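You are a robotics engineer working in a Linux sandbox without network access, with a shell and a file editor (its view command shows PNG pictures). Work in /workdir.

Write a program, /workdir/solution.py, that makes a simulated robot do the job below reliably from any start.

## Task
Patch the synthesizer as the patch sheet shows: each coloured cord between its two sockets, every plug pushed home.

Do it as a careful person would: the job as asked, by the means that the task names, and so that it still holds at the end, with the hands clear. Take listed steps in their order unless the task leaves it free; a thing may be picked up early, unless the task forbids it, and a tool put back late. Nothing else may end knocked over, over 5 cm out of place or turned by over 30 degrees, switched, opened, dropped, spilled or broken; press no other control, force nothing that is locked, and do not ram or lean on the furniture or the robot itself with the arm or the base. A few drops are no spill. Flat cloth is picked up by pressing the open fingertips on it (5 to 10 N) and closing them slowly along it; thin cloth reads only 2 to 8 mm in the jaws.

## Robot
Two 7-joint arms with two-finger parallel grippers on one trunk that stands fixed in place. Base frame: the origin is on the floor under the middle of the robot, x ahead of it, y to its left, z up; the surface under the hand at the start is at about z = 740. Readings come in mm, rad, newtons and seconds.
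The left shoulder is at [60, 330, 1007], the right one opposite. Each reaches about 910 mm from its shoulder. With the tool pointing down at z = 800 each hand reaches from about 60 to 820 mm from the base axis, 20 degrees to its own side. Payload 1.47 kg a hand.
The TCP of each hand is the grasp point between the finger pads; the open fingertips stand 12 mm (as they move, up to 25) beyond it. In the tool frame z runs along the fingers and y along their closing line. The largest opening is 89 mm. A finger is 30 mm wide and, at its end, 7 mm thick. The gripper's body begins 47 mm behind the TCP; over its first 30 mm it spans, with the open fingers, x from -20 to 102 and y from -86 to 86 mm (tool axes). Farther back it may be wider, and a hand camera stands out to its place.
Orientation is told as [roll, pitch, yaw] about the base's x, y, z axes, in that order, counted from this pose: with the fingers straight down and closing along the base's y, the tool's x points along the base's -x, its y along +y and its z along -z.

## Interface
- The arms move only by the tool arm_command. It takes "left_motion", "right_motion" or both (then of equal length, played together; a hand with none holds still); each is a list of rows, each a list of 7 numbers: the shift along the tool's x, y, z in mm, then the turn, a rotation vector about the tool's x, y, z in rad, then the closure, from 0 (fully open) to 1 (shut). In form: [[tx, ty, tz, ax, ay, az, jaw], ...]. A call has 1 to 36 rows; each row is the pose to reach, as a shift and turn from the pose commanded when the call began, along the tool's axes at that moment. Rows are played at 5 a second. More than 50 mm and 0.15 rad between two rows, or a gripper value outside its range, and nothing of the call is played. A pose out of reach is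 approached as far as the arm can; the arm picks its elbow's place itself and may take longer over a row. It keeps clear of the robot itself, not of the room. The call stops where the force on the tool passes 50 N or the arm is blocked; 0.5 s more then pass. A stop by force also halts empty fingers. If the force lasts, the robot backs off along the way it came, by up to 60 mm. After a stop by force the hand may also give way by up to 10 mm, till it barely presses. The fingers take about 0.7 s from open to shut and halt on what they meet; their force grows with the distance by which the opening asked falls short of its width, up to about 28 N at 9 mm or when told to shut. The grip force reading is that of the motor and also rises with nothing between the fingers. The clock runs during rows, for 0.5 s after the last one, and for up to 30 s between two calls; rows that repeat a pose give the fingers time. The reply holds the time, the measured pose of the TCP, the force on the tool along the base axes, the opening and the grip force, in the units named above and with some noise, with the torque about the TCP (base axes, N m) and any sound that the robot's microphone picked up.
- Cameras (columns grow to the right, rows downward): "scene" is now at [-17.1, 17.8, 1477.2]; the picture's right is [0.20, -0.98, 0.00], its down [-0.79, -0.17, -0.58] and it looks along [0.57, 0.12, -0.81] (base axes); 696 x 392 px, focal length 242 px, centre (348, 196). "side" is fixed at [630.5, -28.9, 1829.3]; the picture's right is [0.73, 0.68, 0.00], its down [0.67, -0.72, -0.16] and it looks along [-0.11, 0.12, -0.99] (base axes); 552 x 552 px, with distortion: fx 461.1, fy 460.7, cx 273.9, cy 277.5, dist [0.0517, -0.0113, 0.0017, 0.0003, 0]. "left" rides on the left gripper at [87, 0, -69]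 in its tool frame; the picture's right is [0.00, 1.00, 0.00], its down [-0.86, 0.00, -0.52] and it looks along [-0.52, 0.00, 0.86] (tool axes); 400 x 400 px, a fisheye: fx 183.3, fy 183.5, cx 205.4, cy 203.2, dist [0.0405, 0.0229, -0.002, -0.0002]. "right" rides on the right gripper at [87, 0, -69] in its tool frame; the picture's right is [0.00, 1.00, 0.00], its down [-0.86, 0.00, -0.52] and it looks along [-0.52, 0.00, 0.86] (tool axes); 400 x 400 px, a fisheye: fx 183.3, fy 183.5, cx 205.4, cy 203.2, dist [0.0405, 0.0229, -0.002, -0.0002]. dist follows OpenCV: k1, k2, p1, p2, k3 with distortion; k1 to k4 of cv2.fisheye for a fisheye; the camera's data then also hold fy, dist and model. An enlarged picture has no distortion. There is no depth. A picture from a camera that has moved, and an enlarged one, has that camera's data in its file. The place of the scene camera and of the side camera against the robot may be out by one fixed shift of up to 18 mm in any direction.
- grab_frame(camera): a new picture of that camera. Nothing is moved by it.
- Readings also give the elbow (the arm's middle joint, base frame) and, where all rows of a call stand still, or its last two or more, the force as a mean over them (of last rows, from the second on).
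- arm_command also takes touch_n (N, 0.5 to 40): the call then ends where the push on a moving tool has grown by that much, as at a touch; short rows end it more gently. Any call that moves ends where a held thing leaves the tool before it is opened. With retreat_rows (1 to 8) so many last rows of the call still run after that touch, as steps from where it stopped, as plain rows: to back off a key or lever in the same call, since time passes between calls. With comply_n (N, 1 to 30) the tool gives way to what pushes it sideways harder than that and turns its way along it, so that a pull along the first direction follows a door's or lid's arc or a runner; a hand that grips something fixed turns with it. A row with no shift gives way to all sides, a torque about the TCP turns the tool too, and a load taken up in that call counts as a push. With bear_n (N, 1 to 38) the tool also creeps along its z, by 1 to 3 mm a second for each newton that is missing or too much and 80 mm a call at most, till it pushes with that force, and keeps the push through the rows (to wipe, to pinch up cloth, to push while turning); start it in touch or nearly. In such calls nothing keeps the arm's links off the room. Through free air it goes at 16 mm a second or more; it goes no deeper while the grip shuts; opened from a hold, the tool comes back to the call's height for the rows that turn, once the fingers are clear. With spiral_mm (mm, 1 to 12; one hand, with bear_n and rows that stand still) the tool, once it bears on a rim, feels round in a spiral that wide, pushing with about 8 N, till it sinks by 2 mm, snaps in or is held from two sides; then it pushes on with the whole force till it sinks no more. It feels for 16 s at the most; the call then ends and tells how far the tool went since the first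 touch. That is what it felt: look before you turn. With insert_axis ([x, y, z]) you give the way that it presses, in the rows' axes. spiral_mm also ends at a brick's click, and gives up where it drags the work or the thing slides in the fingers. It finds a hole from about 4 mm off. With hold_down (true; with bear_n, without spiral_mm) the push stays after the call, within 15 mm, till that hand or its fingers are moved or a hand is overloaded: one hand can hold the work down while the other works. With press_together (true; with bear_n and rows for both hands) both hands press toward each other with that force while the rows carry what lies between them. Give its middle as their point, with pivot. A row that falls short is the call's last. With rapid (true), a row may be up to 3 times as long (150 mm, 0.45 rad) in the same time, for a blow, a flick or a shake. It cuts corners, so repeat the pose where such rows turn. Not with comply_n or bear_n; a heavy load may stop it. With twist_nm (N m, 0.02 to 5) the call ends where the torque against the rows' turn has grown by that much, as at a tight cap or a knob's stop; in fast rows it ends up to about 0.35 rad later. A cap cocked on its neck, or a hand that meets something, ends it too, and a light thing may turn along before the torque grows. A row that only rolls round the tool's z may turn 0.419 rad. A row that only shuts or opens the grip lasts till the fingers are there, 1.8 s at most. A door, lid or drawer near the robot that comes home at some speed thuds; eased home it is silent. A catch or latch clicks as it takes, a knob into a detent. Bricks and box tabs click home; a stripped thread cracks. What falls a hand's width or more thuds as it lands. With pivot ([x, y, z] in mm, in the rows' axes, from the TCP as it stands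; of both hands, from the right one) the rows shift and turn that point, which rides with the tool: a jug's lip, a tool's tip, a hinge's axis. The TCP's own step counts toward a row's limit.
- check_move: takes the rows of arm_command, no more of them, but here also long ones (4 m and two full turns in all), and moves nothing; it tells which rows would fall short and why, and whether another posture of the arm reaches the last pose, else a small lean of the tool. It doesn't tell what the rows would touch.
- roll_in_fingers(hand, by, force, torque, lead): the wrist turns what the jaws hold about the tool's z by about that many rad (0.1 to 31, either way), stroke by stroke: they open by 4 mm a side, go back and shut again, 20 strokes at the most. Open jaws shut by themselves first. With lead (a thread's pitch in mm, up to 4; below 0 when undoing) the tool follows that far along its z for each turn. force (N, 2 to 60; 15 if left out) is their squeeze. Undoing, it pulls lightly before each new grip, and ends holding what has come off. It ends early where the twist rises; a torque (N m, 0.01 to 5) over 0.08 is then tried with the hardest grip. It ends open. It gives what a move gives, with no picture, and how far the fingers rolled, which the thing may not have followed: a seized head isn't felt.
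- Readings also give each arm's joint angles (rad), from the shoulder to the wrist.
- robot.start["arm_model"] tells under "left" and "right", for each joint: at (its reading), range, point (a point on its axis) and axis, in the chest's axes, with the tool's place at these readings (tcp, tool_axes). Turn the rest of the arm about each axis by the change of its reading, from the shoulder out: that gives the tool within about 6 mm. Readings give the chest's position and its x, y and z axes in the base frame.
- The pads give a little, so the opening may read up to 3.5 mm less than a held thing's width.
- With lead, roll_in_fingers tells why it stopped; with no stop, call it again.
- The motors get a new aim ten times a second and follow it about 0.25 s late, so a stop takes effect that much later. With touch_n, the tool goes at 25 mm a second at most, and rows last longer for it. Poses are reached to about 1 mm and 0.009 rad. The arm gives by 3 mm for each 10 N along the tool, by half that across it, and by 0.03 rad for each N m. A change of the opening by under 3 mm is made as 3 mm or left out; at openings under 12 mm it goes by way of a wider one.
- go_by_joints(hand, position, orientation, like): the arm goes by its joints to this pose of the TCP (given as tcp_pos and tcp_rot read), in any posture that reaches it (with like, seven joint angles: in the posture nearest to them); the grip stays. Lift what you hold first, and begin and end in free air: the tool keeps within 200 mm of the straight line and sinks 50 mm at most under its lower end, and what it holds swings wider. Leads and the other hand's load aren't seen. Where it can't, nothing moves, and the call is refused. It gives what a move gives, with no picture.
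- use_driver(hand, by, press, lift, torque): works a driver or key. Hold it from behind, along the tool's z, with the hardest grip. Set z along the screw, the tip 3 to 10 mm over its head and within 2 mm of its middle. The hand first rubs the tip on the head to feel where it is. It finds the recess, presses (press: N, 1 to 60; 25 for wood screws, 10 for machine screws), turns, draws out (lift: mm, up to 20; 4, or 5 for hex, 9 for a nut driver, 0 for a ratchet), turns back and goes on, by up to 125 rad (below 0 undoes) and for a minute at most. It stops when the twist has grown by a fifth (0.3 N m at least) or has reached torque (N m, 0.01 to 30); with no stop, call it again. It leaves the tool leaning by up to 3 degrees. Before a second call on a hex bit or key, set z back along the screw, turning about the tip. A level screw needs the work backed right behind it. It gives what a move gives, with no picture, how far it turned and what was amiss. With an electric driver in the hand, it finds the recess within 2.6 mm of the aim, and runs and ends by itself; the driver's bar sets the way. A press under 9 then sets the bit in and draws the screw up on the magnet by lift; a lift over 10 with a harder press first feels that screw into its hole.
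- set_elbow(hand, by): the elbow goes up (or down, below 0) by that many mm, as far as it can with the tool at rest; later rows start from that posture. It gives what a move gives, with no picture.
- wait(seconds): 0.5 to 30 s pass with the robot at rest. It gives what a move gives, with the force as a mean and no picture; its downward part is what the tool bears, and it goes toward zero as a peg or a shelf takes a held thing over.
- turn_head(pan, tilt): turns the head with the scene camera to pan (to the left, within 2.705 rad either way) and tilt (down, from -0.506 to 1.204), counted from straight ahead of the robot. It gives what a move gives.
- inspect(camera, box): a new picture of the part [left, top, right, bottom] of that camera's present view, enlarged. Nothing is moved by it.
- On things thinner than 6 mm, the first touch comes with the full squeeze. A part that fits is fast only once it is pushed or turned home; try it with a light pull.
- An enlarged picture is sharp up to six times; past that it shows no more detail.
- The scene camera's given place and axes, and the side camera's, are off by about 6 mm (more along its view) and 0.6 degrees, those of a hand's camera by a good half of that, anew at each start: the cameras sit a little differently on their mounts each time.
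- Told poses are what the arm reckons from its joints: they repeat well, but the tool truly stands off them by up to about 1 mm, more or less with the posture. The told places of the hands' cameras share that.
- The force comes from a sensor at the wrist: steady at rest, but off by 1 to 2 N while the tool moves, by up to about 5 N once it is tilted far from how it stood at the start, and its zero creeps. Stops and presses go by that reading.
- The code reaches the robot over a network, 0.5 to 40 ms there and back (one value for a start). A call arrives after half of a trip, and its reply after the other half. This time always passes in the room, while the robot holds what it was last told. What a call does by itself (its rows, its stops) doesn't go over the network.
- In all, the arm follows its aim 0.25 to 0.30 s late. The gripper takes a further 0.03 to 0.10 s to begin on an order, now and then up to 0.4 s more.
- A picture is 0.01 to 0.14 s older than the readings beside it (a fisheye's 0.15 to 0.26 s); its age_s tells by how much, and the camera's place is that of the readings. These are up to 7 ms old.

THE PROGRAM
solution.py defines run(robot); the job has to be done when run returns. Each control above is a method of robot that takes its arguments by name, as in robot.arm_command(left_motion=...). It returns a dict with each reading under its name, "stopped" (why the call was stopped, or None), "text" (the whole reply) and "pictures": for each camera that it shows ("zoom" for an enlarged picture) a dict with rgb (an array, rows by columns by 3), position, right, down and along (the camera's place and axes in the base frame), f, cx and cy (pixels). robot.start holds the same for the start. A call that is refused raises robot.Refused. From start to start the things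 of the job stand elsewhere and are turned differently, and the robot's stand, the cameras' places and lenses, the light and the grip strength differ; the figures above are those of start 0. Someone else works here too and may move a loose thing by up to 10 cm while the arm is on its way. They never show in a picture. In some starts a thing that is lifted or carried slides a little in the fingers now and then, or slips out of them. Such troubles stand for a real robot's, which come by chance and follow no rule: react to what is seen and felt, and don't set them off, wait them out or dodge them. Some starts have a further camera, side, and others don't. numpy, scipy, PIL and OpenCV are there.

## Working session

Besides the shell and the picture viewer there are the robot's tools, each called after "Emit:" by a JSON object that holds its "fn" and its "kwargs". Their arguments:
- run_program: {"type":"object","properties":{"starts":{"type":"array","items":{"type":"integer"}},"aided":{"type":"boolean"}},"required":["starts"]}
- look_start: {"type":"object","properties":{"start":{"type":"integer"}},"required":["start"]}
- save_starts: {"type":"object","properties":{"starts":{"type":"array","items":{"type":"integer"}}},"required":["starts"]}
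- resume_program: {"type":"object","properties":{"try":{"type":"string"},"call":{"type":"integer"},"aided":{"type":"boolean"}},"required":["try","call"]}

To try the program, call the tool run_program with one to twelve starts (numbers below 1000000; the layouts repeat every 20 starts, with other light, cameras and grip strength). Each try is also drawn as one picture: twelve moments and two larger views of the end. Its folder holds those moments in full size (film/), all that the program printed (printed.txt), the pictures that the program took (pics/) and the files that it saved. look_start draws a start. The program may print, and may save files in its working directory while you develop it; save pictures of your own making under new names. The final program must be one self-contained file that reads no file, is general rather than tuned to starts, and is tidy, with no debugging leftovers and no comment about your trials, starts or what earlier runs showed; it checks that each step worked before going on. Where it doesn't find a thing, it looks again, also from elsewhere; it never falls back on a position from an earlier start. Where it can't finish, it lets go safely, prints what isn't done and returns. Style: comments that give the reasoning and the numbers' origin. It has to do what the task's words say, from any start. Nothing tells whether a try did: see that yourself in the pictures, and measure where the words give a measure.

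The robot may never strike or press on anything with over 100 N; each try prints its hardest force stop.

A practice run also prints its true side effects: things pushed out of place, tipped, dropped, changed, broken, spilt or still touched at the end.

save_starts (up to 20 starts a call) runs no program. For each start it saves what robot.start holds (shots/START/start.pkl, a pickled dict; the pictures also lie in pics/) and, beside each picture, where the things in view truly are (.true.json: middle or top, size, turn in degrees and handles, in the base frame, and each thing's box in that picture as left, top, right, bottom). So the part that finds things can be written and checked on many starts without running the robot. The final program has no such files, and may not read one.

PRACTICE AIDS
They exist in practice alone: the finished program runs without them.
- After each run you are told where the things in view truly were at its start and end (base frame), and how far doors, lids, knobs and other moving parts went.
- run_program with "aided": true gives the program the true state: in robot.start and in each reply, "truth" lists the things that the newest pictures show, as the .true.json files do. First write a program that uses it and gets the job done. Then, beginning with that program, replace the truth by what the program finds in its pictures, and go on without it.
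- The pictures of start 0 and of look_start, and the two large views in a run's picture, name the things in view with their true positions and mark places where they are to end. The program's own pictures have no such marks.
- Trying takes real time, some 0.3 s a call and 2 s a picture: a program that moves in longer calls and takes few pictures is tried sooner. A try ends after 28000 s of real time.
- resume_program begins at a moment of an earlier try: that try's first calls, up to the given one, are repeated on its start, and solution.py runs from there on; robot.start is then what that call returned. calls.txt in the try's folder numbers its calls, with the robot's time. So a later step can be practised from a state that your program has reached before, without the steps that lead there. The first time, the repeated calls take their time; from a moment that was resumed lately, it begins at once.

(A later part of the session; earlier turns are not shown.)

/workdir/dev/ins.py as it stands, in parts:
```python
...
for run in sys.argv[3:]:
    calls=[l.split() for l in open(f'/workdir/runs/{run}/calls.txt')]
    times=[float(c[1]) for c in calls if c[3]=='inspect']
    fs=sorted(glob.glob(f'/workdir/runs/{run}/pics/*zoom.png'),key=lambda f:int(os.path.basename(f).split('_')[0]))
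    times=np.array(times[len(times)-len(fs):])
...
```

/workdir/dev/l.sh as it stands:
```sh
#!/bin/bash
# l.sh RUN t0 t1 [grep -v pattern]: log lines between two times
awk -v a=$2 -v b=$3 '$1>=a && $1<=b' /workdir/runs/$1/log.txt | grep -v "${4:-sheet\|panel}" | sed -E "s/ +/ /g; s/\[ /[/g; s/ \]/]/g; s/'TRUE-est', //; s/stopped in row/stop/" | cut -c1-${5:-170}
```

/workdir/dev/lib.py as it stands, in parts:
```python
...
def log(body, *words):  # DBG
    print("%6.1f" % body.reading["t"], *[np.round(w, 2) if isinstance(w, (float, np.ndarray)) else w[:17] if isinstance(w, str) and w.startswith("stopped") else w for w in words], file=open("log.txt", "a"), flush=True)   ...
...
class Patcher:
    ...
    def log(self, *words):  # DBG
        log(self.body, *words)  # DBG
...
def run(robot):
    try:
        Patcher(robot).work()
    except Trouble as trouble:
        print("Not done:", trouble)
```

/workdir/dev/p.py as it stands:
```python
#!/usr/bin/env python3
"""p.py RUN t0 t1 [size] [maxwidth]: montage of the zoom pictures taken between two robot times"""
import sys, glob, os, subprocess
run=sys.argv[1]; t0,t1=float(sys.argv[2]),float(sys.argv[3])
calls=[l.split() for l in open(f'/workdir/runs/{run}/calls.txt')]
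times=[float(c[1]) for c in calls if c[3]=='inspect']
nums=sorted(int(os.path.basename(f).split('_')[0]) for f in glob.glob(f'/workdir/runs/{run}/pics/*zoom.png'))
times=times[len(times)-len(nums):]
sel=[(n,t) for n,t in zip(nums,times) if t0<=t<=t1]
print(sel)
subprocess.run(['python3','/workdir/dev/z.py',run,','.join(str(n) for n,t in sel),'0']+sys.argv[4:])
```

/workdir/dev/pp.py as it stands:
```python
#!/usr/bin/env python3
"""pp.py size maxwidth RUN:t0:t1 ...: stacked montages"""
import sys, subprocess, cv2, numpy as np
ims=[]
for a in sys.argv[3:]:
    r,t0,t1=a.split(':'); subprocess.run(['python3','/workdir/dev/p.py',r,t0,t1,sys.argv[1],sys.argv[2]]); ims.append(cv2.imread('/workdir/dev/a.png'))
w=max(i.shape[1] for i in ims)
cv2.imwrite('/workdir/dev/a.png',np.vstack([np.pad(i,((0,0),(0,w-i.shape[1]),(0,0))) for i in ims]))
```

View /workdir/dev/a.png

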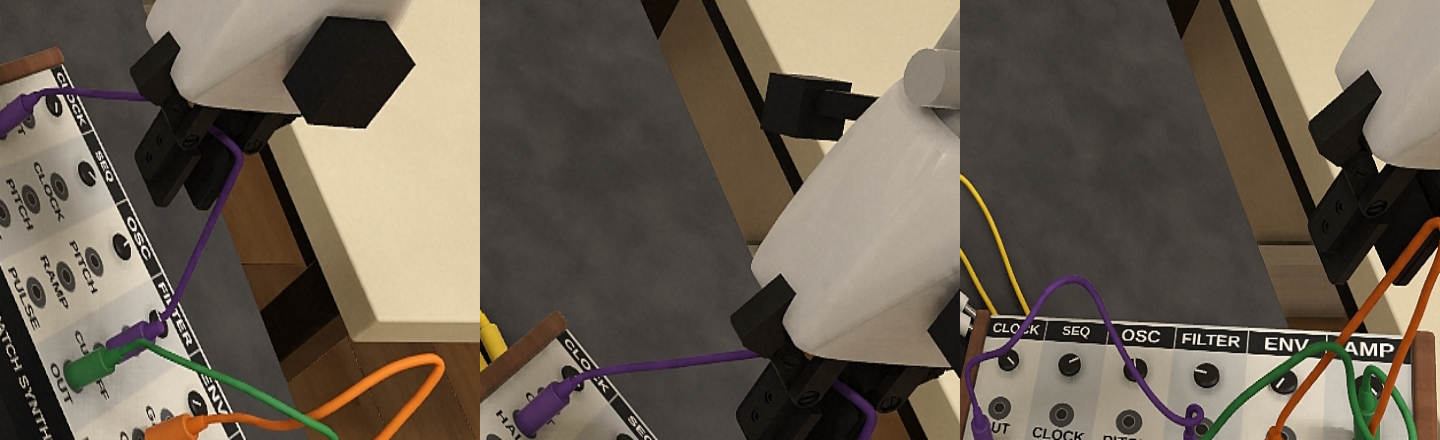

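```bash
cd /workdir && python3 dev/pp.py 250 1500 024_start9:1226:1275 024_start10:916:965 024_start15:815:872 024_start17:212:268 024_start18:668:720 024_start16:1270:1335 | cut -c1-300
```

```text
[(829, 1228.6), (858, 1265.3)]
[(645, 917.4), (647, 919.8), (676, 956.4)]
[(560, 816.7), (562, 819.1), (594, 858.4)]
[(165, 213.3), (167, 215.1), (203, 258.9)]
[(473, 669.4), (475, 672.1), (505, 709.1)]
[(876, 1271.9), (878, 1274.2), (918, 1322.0)]
```

View /workdir/dev/a.png

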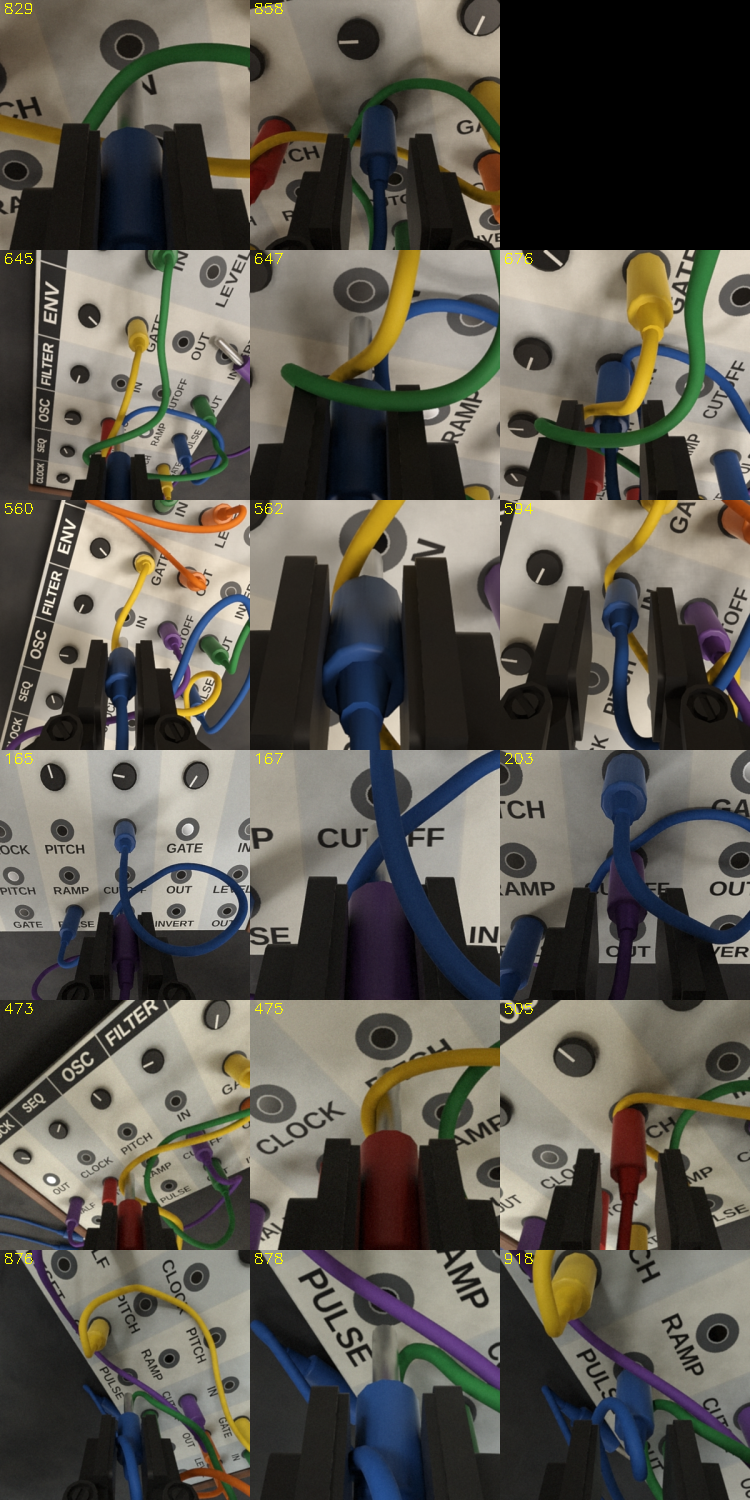

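```bash
cd /workdir && cat > dev/tr.py <<'E'
#!/usr/bin/env python3
"""tr.py size RUN:t[:k] ...: for each, the k (default 2) last zoom pictures up to robot time t (+0.35)"""
import sys, glob, os, cv2, numpy as np
W=int(sys.argv[1]); ims=[]
for a in sys.argv[2:]:
    p=a.split(':'); run=p[0] if 'start' in p[0] else last.split('start')[0]+'start'+p[0]; last=run; t=float(p[1]); ks=[int(k) for k in (p[2] if len(p)>2 else '1,0').split(',')]
    calls=[l.split() for l in open(f'/workdir/runs/{run}/calls.txt')]
    times=[float(c[1]) for c in calls if c[3]=='inspect']
    fs=sorted(glob.glob(f'/workdir/runs/{run}/pics/*zoom.png'),key=lambda f:int(os.path.basename(f).split('_')[0]))
    times=np.array(times[len(times)-len(fs):]); i=np.flatnonzero(times<=t+1)[-1]
    for k in ks:
        im=cv2.imread(fs[i-k]); h,w=im.shape[:2]
        if w>h*1.2: c=(w-int(h*1.2))//2; im=im[:,c:w-c]
        im=cv2.resize(im,(W,W),interpolation=cv2.INTER_AREA); cv2.putText(im,'%s %d'%(run.split('start')[1],times[i-k]),(2,12),0,0.42,(0,255,255),1); ims.append(im)
n=min(1500//W,len(ims)); ims+=[np.zeros_like(ims[0])]*(-len(ims)%n)
cv2.imwrite('/workdir/dev/a.png',np.vstack([np.hstack(ims[i:i+n]) for i in range(0,len(ims),n)]))
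E
python3 dev/tr.py 187 024_start8:215 8:1443 8:1599 9:1454 9:1467 9:1484 10:1018 11:901 11:1411 11:1945 11:1991 11:2163 11:2213 14:640 14:1362 15:1436 15:1503 15:1519 16:922 16:938 12:1255 12:1277 16:1377 16:1811
```

```text
(no output)
```

View /workdir/dev/a.png

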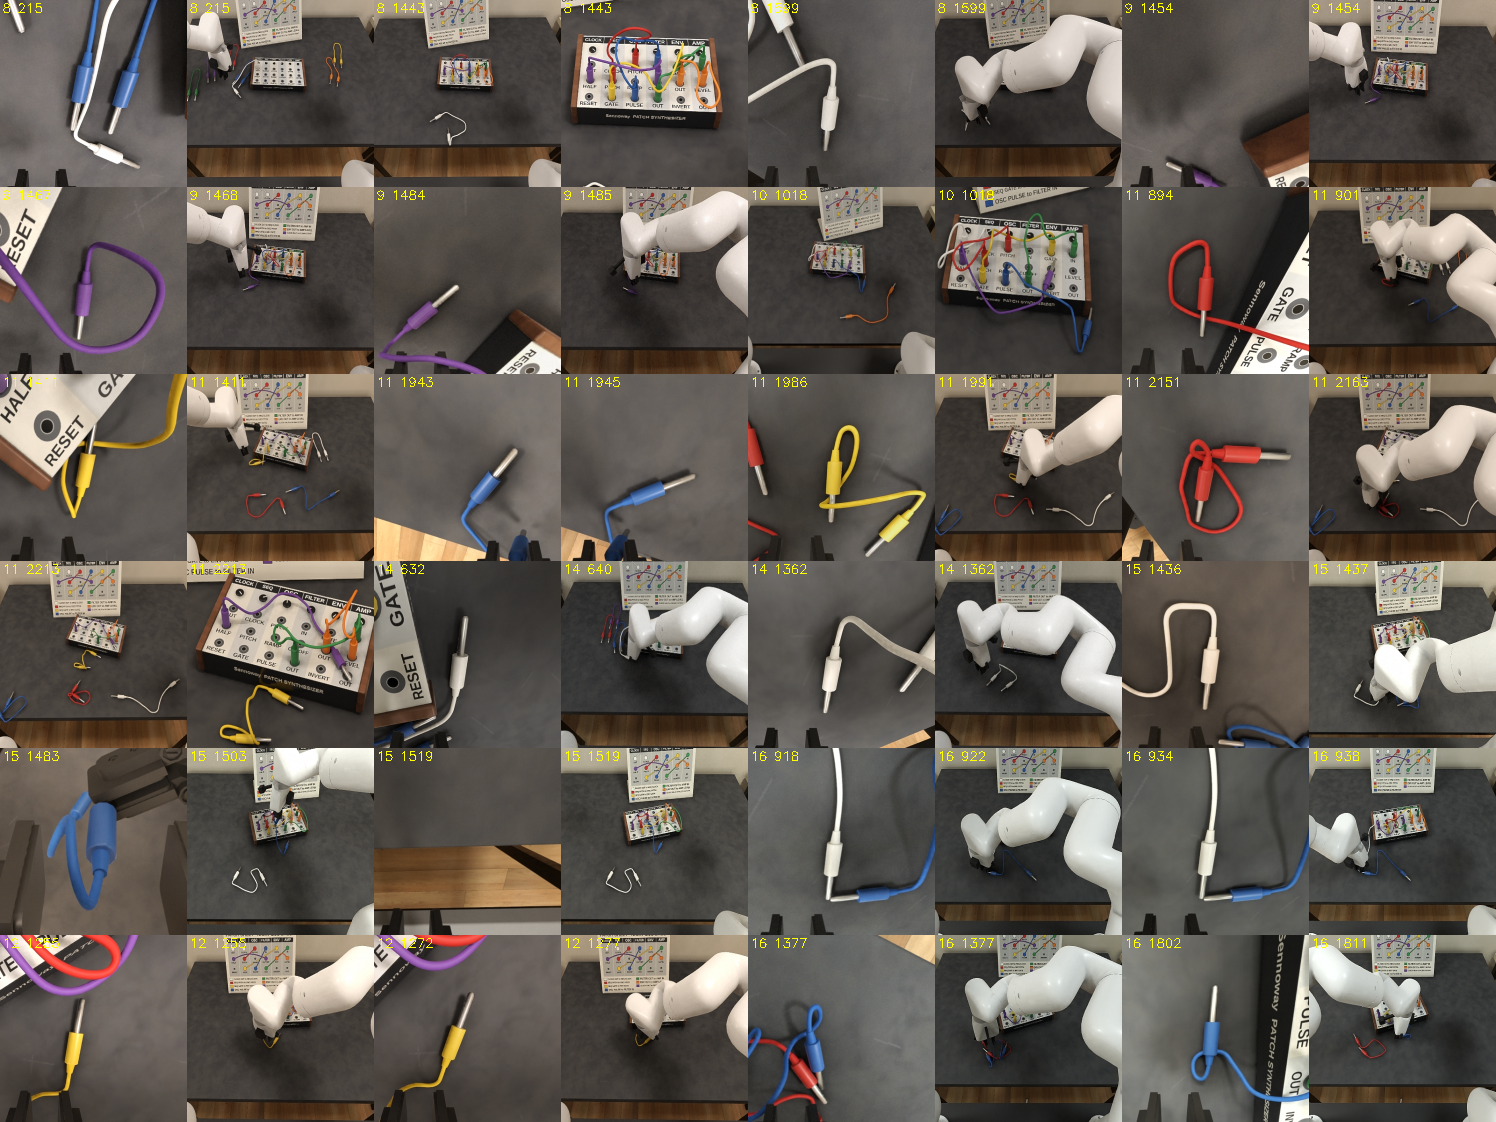

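```bash
cd /workdir && python3 dev/tr.py 300 024_start15:1199:0 15:1374:0 9:1727:0 11:2086:0 16:1495:0 15:888:0 12:885:0 16:1182:0 10:1018:0 16:825:0; for a in 15:1199 15:1374 9:1727 11:2086 16:1495; do dev/l.sh 024_start${a%:*} $((${a#*:}-1)) $((${a#*:}+1)) "track\|standing\|call" 100 | grep scan; done; dev/l.sh 024_start16 760 845 "nudge\|standing\|note" 230; dev/l.sh 024_start19 690 1000 "nudge\|standing\|note\|track\|call\|down\|pinch\|offer\|grip\|hover\|ring\|feel\|align\|exam" 150 | tail -14
```

```text
1199.3 scan 
1374.8 scan 
1727.1 scan p(572,-134,82|0.62)
2086.3 scan r(549,-9,-51|0.77)
1495.3 scan b(478,-115,-10|0.75)
 761.9 offer seen [0.11 0.23 -0.57] [-0.01 -0.01 1.] 1.0 ([-0.6, -0.0, 0.2], 152.0, 34)
 765.2 grip 13.3 [-0.2 0.5 -0.5] [-0.9 0.9 -1.7]
 776.8 hover 13.3 [-0.4 -0.4 -1.1] [0.28 0.4 0.35 1.78 -0.16 0.98 -0.35]
 776.8 track right 0.17 0.0
 778.5 ring None
 779.9 aligned [-0.1 -0.4 -0.2] ([-0.5, 0.0, -0.1], 87.0, 0)
 782.5 feel 0 0 None 9.0 [0.5 0.2 1.3]
 804.0 shove 8.2 20.3 [0.8 -0.2 -0.7]
 825.6 short right [2.47 -3.95 -12.] [0.28 0.39 0.35 1.73 -0.14 1.06 -0.36] [11.8 1.7 -19.8] None z of: [3.491, -3.142] chest position: [0.5, 0.2, 1006.9] chest axes: [[1.0, 0.0, -0.0006], [0.0, 1.0, -0.0001], [0.0006, 0.0001, 1.0
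 825.6 TROUBLE the right hand did not get where it was sent (it fell short)
 840.8 ---- call 545
 840.8 track scene 0.52 1.97
 840.8 scan b(345,133,75|0.99) w(583,-260,-176|0.98) b(336,-60,-132|0.95)
 840.8 PLAN white (0, 0) right c14.5 f1
 819.2 in 28.9 [1.9 0.7 3.9] ([-0.0, 0.5, 0.0], 86.0, 1)
 824.7 scan g(462,-237,175|0.80)
 824.7 PLAN green (0, 5) left c7.4 f1
 832.4 plan (0, 5) c10.4 [0.1 -0.01 -1.] [528.85 -143.74 900.] 125.62 0.45 0.0 -20.0 60.0 tw 173.46
 882.7 in 29.76 [3.9 -0.2 4.6] ([1.2, 0.2, 0.0], 71.0, 1)
 888.4 scan b(582,55,61|0.99) p(426,-20,49|0.98) p(382,-212,-163|0.91) r(498,93,173|0.88) o(477,-400,-153|0.87) r(505,134,171|0.86) o(493,-431,-153|0.
 888.4 PLAN orange None right c16.9 f1
 898.8 plan None c21.4 [0. 0. -1.]
 923.6 scan p(426,-20,49|0.99) b(582,55,61|0.98) o(361,-90,111|0.98) o(342,-383,-88|0.98) r(505,134,171|0.89) r(498,93,173|0.87) p(382,-212,-164|0.81)
 923.6 PLAN red None left c17.4 f1
 943.5 plan None c19.1 [0.1 -0.01 -1.]
 972.6 scan o(342,-383,-88|0.98) p(426,-20,48|0.98) r(435,365,104|0.97) b(597,46,50|0.96) o(361,-90,111|0.96) r(399,92,-117|0.91) p(382,-212,-164|0.81
 972.6 PLAN orange None left c24.4 f1
 985.1 plan None c22.7 [0. -0. -1.]
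```

View /workdir/dev/a.png

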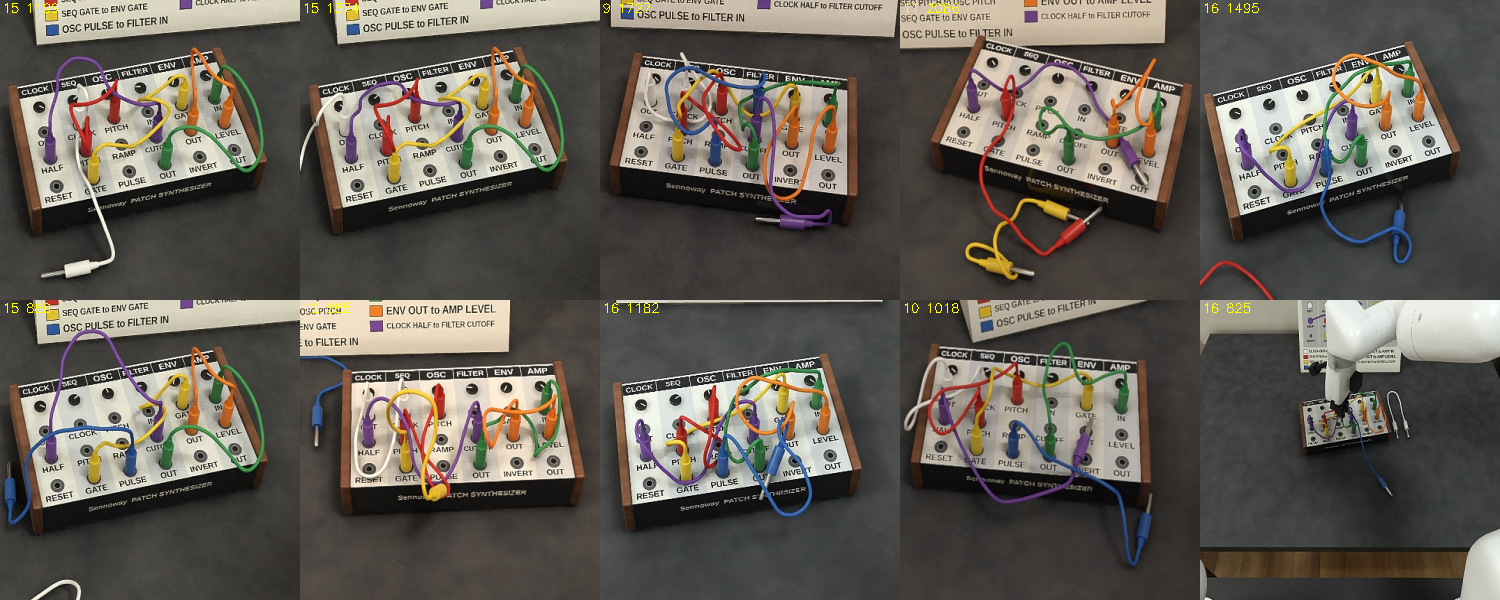

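```bash
cd /workdir && python3 - <<'E'
import re,numpy as np,collections
allv=collections.defaultdict(list)
for s in range(8,20):
    seen={}; out=[]
    for l in open(f'runs/024_start{s}/log.txt'):
        w=l.split()
        if len(w)>1 and w[1]=='track' and w[2]=='scene' and float(w[3])<0.12: break
        if len(w)>2 and w[1]=='standing':
            for x in w[2:]:
                m=re.match(r'(\w+):([\d.]+)/([-\d.]+)/([-\d.]+)(R?)',x); n,sh,dz,sc,R=m[1],float(m[2]),float(m[3]),float(m[4]),m[5]
                allv[n[0]=='w'].append((sh,dz,sc,R=='R'))
                bad=sh<0.7 or n[0]=='w' and R
                if bad and not seen.get(n): out.append(f'{w[0]}:{x}')
                if not bad and seen.get(n): out.append(f'{w[0]}:{n}ok')
                seen[n]=bad
    print(s,' '.join(out))
for k,v in allv.items():
    v=np.array(v,float); print(k,len(v),np.histogram(v[:,0],np.arange(0,1.11,.1))[0],np.percentile(v[v[:,0]>.7,1],[1,5,50,95,99]),v[:,3].mean())
E
dev/l.sh 024_start10 700 800 "nudge\|standing\|track\|call\|down\|pinch\|offer\|grip\|ring\|feel\|align\|exam\|scan" 130 | grep -v "note.*\[\]" ; dev/l.sh 024_start11 420 500 "nudge\|standing\|track\|call\|down\|pinch\|grip\|ring\|feel\|align\|exam\|scan" 130 | grep -v "note.*\[\]"
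```

```text
8 945.4:y04:0.40/-1.5/0.21 1018.2:g23:0.63/0.7/0.71R 1211.6:b03:0.53/0.7/0.52 1346.1:r11:0.48/0.7/0.59
9 552.9:w01:0.47/-4.7/0.29 623.5:g05:0.45/0.5/0.39 813.8:r11:0.56/0.0/0.56 884.1:y04:0.30/1.0/0.45 1458.8:w00:0.66/2.9/0.23 1533.8:w00ok 1727.1:b03:0.61/7.3/0.66 1727.1:p13:0.63/2.5/0.48 1771.7:b03ok 1845.7:b03:0.58/7.5/0.64 1962.2:b03ok 2080.5:o14:0.63/0.7/0.79
10 440.3:w01:0.67/-10.4/0.36 440.3:p13:0.00/3.8/0.00R 645.6:w00:0.69/-3.7/0.30 768.9:r11:0.53/0.7/0.58 881.4:w00ok 991.1:w00:0.69/-2.9/0.26 1018.7:w00ok 1212.0:g05:0.51/1.2/0.49 1212.0:y04:0.33/0.1/0.58 1279.8:g23:0.54/0.4/0.51R 1366.1:g23ok 1366.1:o14:0.44/0.1/0.70
11 408.2:p13:0.00/-2.0/0.00R 1026.0:g05:0.41/2.6/0.45 1106.5:o14:0.64/-0.7/0.75 1285.7:o14ok 1402.5:g05ok 1843.0:g05:0.69/2.0/0.48 1905.2:g05ok 1995.5:g05:0.69/1.6/0.47 2086.3:g05ok
12 282.3:w01:0.68/-0.9/0.22 353.6:p13:0.66/0.3/0.75 384.0:w01ok 450.3:w00:0.66/1.8/0.34 450.3:w01:0.64/0.3/0.34 450.3:p13ok 651.6:w01ok 651.6:p13:0.60/0.4/0.41 717.2:p13ok 717.2:g05:0.60/0.1/0.59 780.1:r11:0.64/0.9/0.67 926.9:w00ok 997.1:p13:0.43/8.2/0.58 997.1:g23:0.67/0.3/0.59 1068.2:b03:0.42/3.1/0.48 1323.7:r11ok 1389.5:r11:0.45/2.3/0.47
13 
14 374.2:g05:0.63/1.4/0.52 436.3:y04:0.63/1.6/0.65 1065.6:r11:0.60/-0.0/0.86 1146.3:p13:0.53/-0.0/0.47 1206.9:b22:0.66/0.4/0.78
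15 690.9:p13:0.56/0.3/0.70R 781.1:p13ok 781.1:g23:0.59/0.5/0.64 888.8:p13:0.58/0.3/0.71R 888.8:g23ok
16 537.4:r11:0.63/0.7/0.63 732.4:p13:0.54/0.8/0.53 840.8:p13ok 1182.1:p13:0.52/2.8/0.46 1182.1:g05:0.67/0.5/0.78R 1224.8:p13ok 1224.8:r02:0.00/3.8/0.00 1224.8:g05ok
17 463.4:b22:0.54/-0.1/0.74 687.5:b22ok
18 496.7:p13:0.61/0.6/0.47 557.3:g05:0.42/1.8/0.44 628.1:r11:0.32/5.6/0.37 745.1:p10:0.58/1.0/0.62R 821.7:p10ok 821.7:r02:0.54/-0.8/0.71R 906.8:r02ok 968.5:b03:0.54/13.0/0.50
19 1484.5:w01:0.40/-9.8/0.23
True 179 [ 0  1  6 14 15  7 30 13  8 10 75] [-8.49  -3.675  1.3    9.5   12.925] 0.0
False 1629 [  61    0   39   13   78   87   66   76   37   52 1120] [-3.6   -1.     0.3    3.3    8.716] 0.3505217925107428
 760.7 note right [-1.6 -0.7 16.6] ['heard: snap']
 763.2 in 27.59 [3.2 0.7 3.1] ([0.7, 1.4, 0.0], -86.0, 1)
 768.9 PLAN orange (1, 4) right c9.0 f1
 779.5 plan None c22.1 [-0.19 0.06 -0.98]
 422.0 plan (0, 5) c8.3 [0. 0. -1.] [440. -220. 1020.] 150.0 0.45 0.0 60.0 30.0 tw 0.0
 435.3 offered 6.5 [-0.4 -0.4 -0.9] [0.78 0.31 -0.08 1.96 1.77 1.01 -1.71]
 440.2 offer seen [0.34 0.7 -0.12] [-0. -0.01 1.] 0.93 ([0.3, -0.5, 0.3], -177.0, 34)
 456.0 hover 13.6 [0.8 -0.3 -0.9] [0.25 0.62 0.16 1.43 -0.11 1.1 -0.62]
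 470.2 note right [0.2 -0.7 10.4] ['heard: snap']
 472.5 in 28.72 [3.1 0.8 1.6] ([-1.0, -0.3, 1.0], 89.0, 1)
 477.6 PLAN green (2, 3) right c6.7 f1
 484.8 plan (2, 3) c9.3 [0. 0. -1.] [747.43 -187.9 900.] -40.0 0.45 0.15 -180.0 60.0 tw 114.49
 494.4 offered 6.5 [2.5 0.9 -2.6] [-0.47 0.94 0.5 1.41 1.15 1.04 -2.74]
 498.8 offer seen [1.32 2.73 -2.46] [-0. -0.01 1.] 0.96 ([1.0, 1.0, -2.8], 56.0, 35)
```

```bash
cd /workdir && grep -h "aligned.*TRUE" runs/024_start{8,9,10,11,12,14,15,16,17,18,19}/log.txt | python3 -c "
import sys,re,numpy as np
v=np.array([[float(x) for x in re.findall(r'-?[\d.]+',l.split('TRUE-est')[1])] for l in sys.stdin]); d=np.hypot(v[:,0],v[:,1]); print(len(v),np.percentile(d,[50,90,95]),np.sort(d)[-6:],np.sort(abs(v[:,2]))[-6:],np.sort(v[:,4])[-8:])"
grep -h "offer seen" runs/024_start*/log.txt | python3 -c "
import sys,re,numpy as np
v=np.array([[float(x) for x in re.findall(r'-?[\d.]+',l.split('offer seen')[1].split('(')[0])] for l in sys.stdin]); print(len(v),np.sort(abs(v[:,:3]).max(1))[-12:],np.sort(abs(v[:,3:5]).max(1))[-12:],np.sort(v[:,6])[:8])"
grep -h " ring " runs/024_start{8,9,10,11,14,15,16,17,18,19}/log.txt | python3 -c "
import sys,re,numpy as np
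L=list(sys.stdin); v=np.array([[float(x) for x in re.findall(r'-?[\d.]+',l.split('ring')[1])] for l in L if 'None' not in l]); print(len(L),len(v),np.sort(np.hypot(v[:,0],v[:,1]))[-12:])"
dev/l.sh 024_start10 700 752 "nudge\|standing\|call\|note" 130;  dev/l.sh 024_start16 1575 1600 "nudge\|standing\|call\|note" 130; dev/l.sh 024_start18 1070 1090 "nudge\|standing\|call\|note" 130; for s in {8..19}; do grep -h "moved" runs/024_start$s/log.txt | python3 -c "
import sys,re,numpy as np
for l in sys.stdin:
    m=[float(x) for x in re.findall(r'-?[\d.]+',l.split('moved')[1].split(']')[0])]
    if np.hypot(*m[:2])>10: print($s,l.split()[0],m,end='; ')"; done
```

```text
127 [0.70710678 1.83028831 1.96133473] [2.05912603 2.10950231 2.40208243 2.88444102 2.91547595 4.36806593] [2.3 2.6 2.6 3.3 3.4 3.4] [ 3.  3.  3.  3.  4.  5.  5. 13.]
196 [3.38 3.42 3.51 3.65 3.73 3.75 3.75 3.79 3.83 3.89 4.   7.24] [0.06 0.07 0.07 0.07 0.07 0.08 0.08 0.08 0.08 0.09 0.1  0.35] [0.68 0.73 0.77 0.8  0.8  0.81 0.84 0.84]
161 140 [0.9492102  1.06066017 1.09836242 1.3250283  1.33540256 1.40520461
 1.44585615 1.64073154 1.70660482 1.94989743 2.03059105 2.29630137]
 710.9 feel -3.5 0 stop 4 6.1 [1.9 -1.9 0.2]
 723.9 feel 3.5 0 stop 3 -2.22 [-1.4 -0.5 2.1]
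 737.1 feel 0 3 stop 4 -2.41 [0.2 -0.1 0.5]
 747.9 feel 0 -3 stop 4 -2.21 [0.3 0. 0.4]
1580.7 hover 13.3 [-0.9 0.1 0.1] [0.5 0.4 0.18 1.77 -0.08 0.98 1.07]
1580.7 track left 0.17 3.02
1583.1 ring [-0.31 0.32 0.]
1584.5 aligned [-0.7 -0.2 0.2] ([4.2, 1.2, -0.2], 29.0, 13)
1586.5 feel 0 0 stop 7 0.54 [-0.6 -0.3 0.5]
1598.7 feel -3.5 0 stop 5 0.64 [-0.5 -0.2 0.7]
1078.0 hover 13.5 [0.1 -0.5 -0.4] [0.59 1. -0.21 0.68 0.19 1.46 2.2]
1078.0 track right 0.29 1.99
1080.5 ring [-1.61 1.1 0.02]
1081.9 aligned [0.1 -0.3 -0.3] ([1.5, 2.5, -2.3], -10.0, 1)
1083.7 feel 0 0 stop 6 -2.12 [-0.1 -0.4 -0.1]
8 1412.5 [-11.41, -0.61, -6.03]; 8 1425.5 [-7.05, -7.85, 7.33]; 11 738.1 [47.41, 23.2, -0.1]; 11 869.6 [11.01, -51.18, 3.19]; 11 1411.2 [9.73, -28.13, 0.66]; 11 1925.7 [-7.53, -14.13, -4.96]; 11 1936.2 [15.14, -30.89, -3.62]; 11 1945.3 [-8.87, -11.91, 15.91]; 11 1968.9 [-20.04, -42.2, 4.09]; 13 752.9 [-42.94, 25.38, 16.83]; 13 1220.7 [-37.04, 23.23, 21.36]; 14 1362.5 [-58.08, -19.88, -11.21]; 15 1687.5 [19.79, -15.4, 3.32]; 16 1367.5 [15.26, 4.72, 5.61]; 
```

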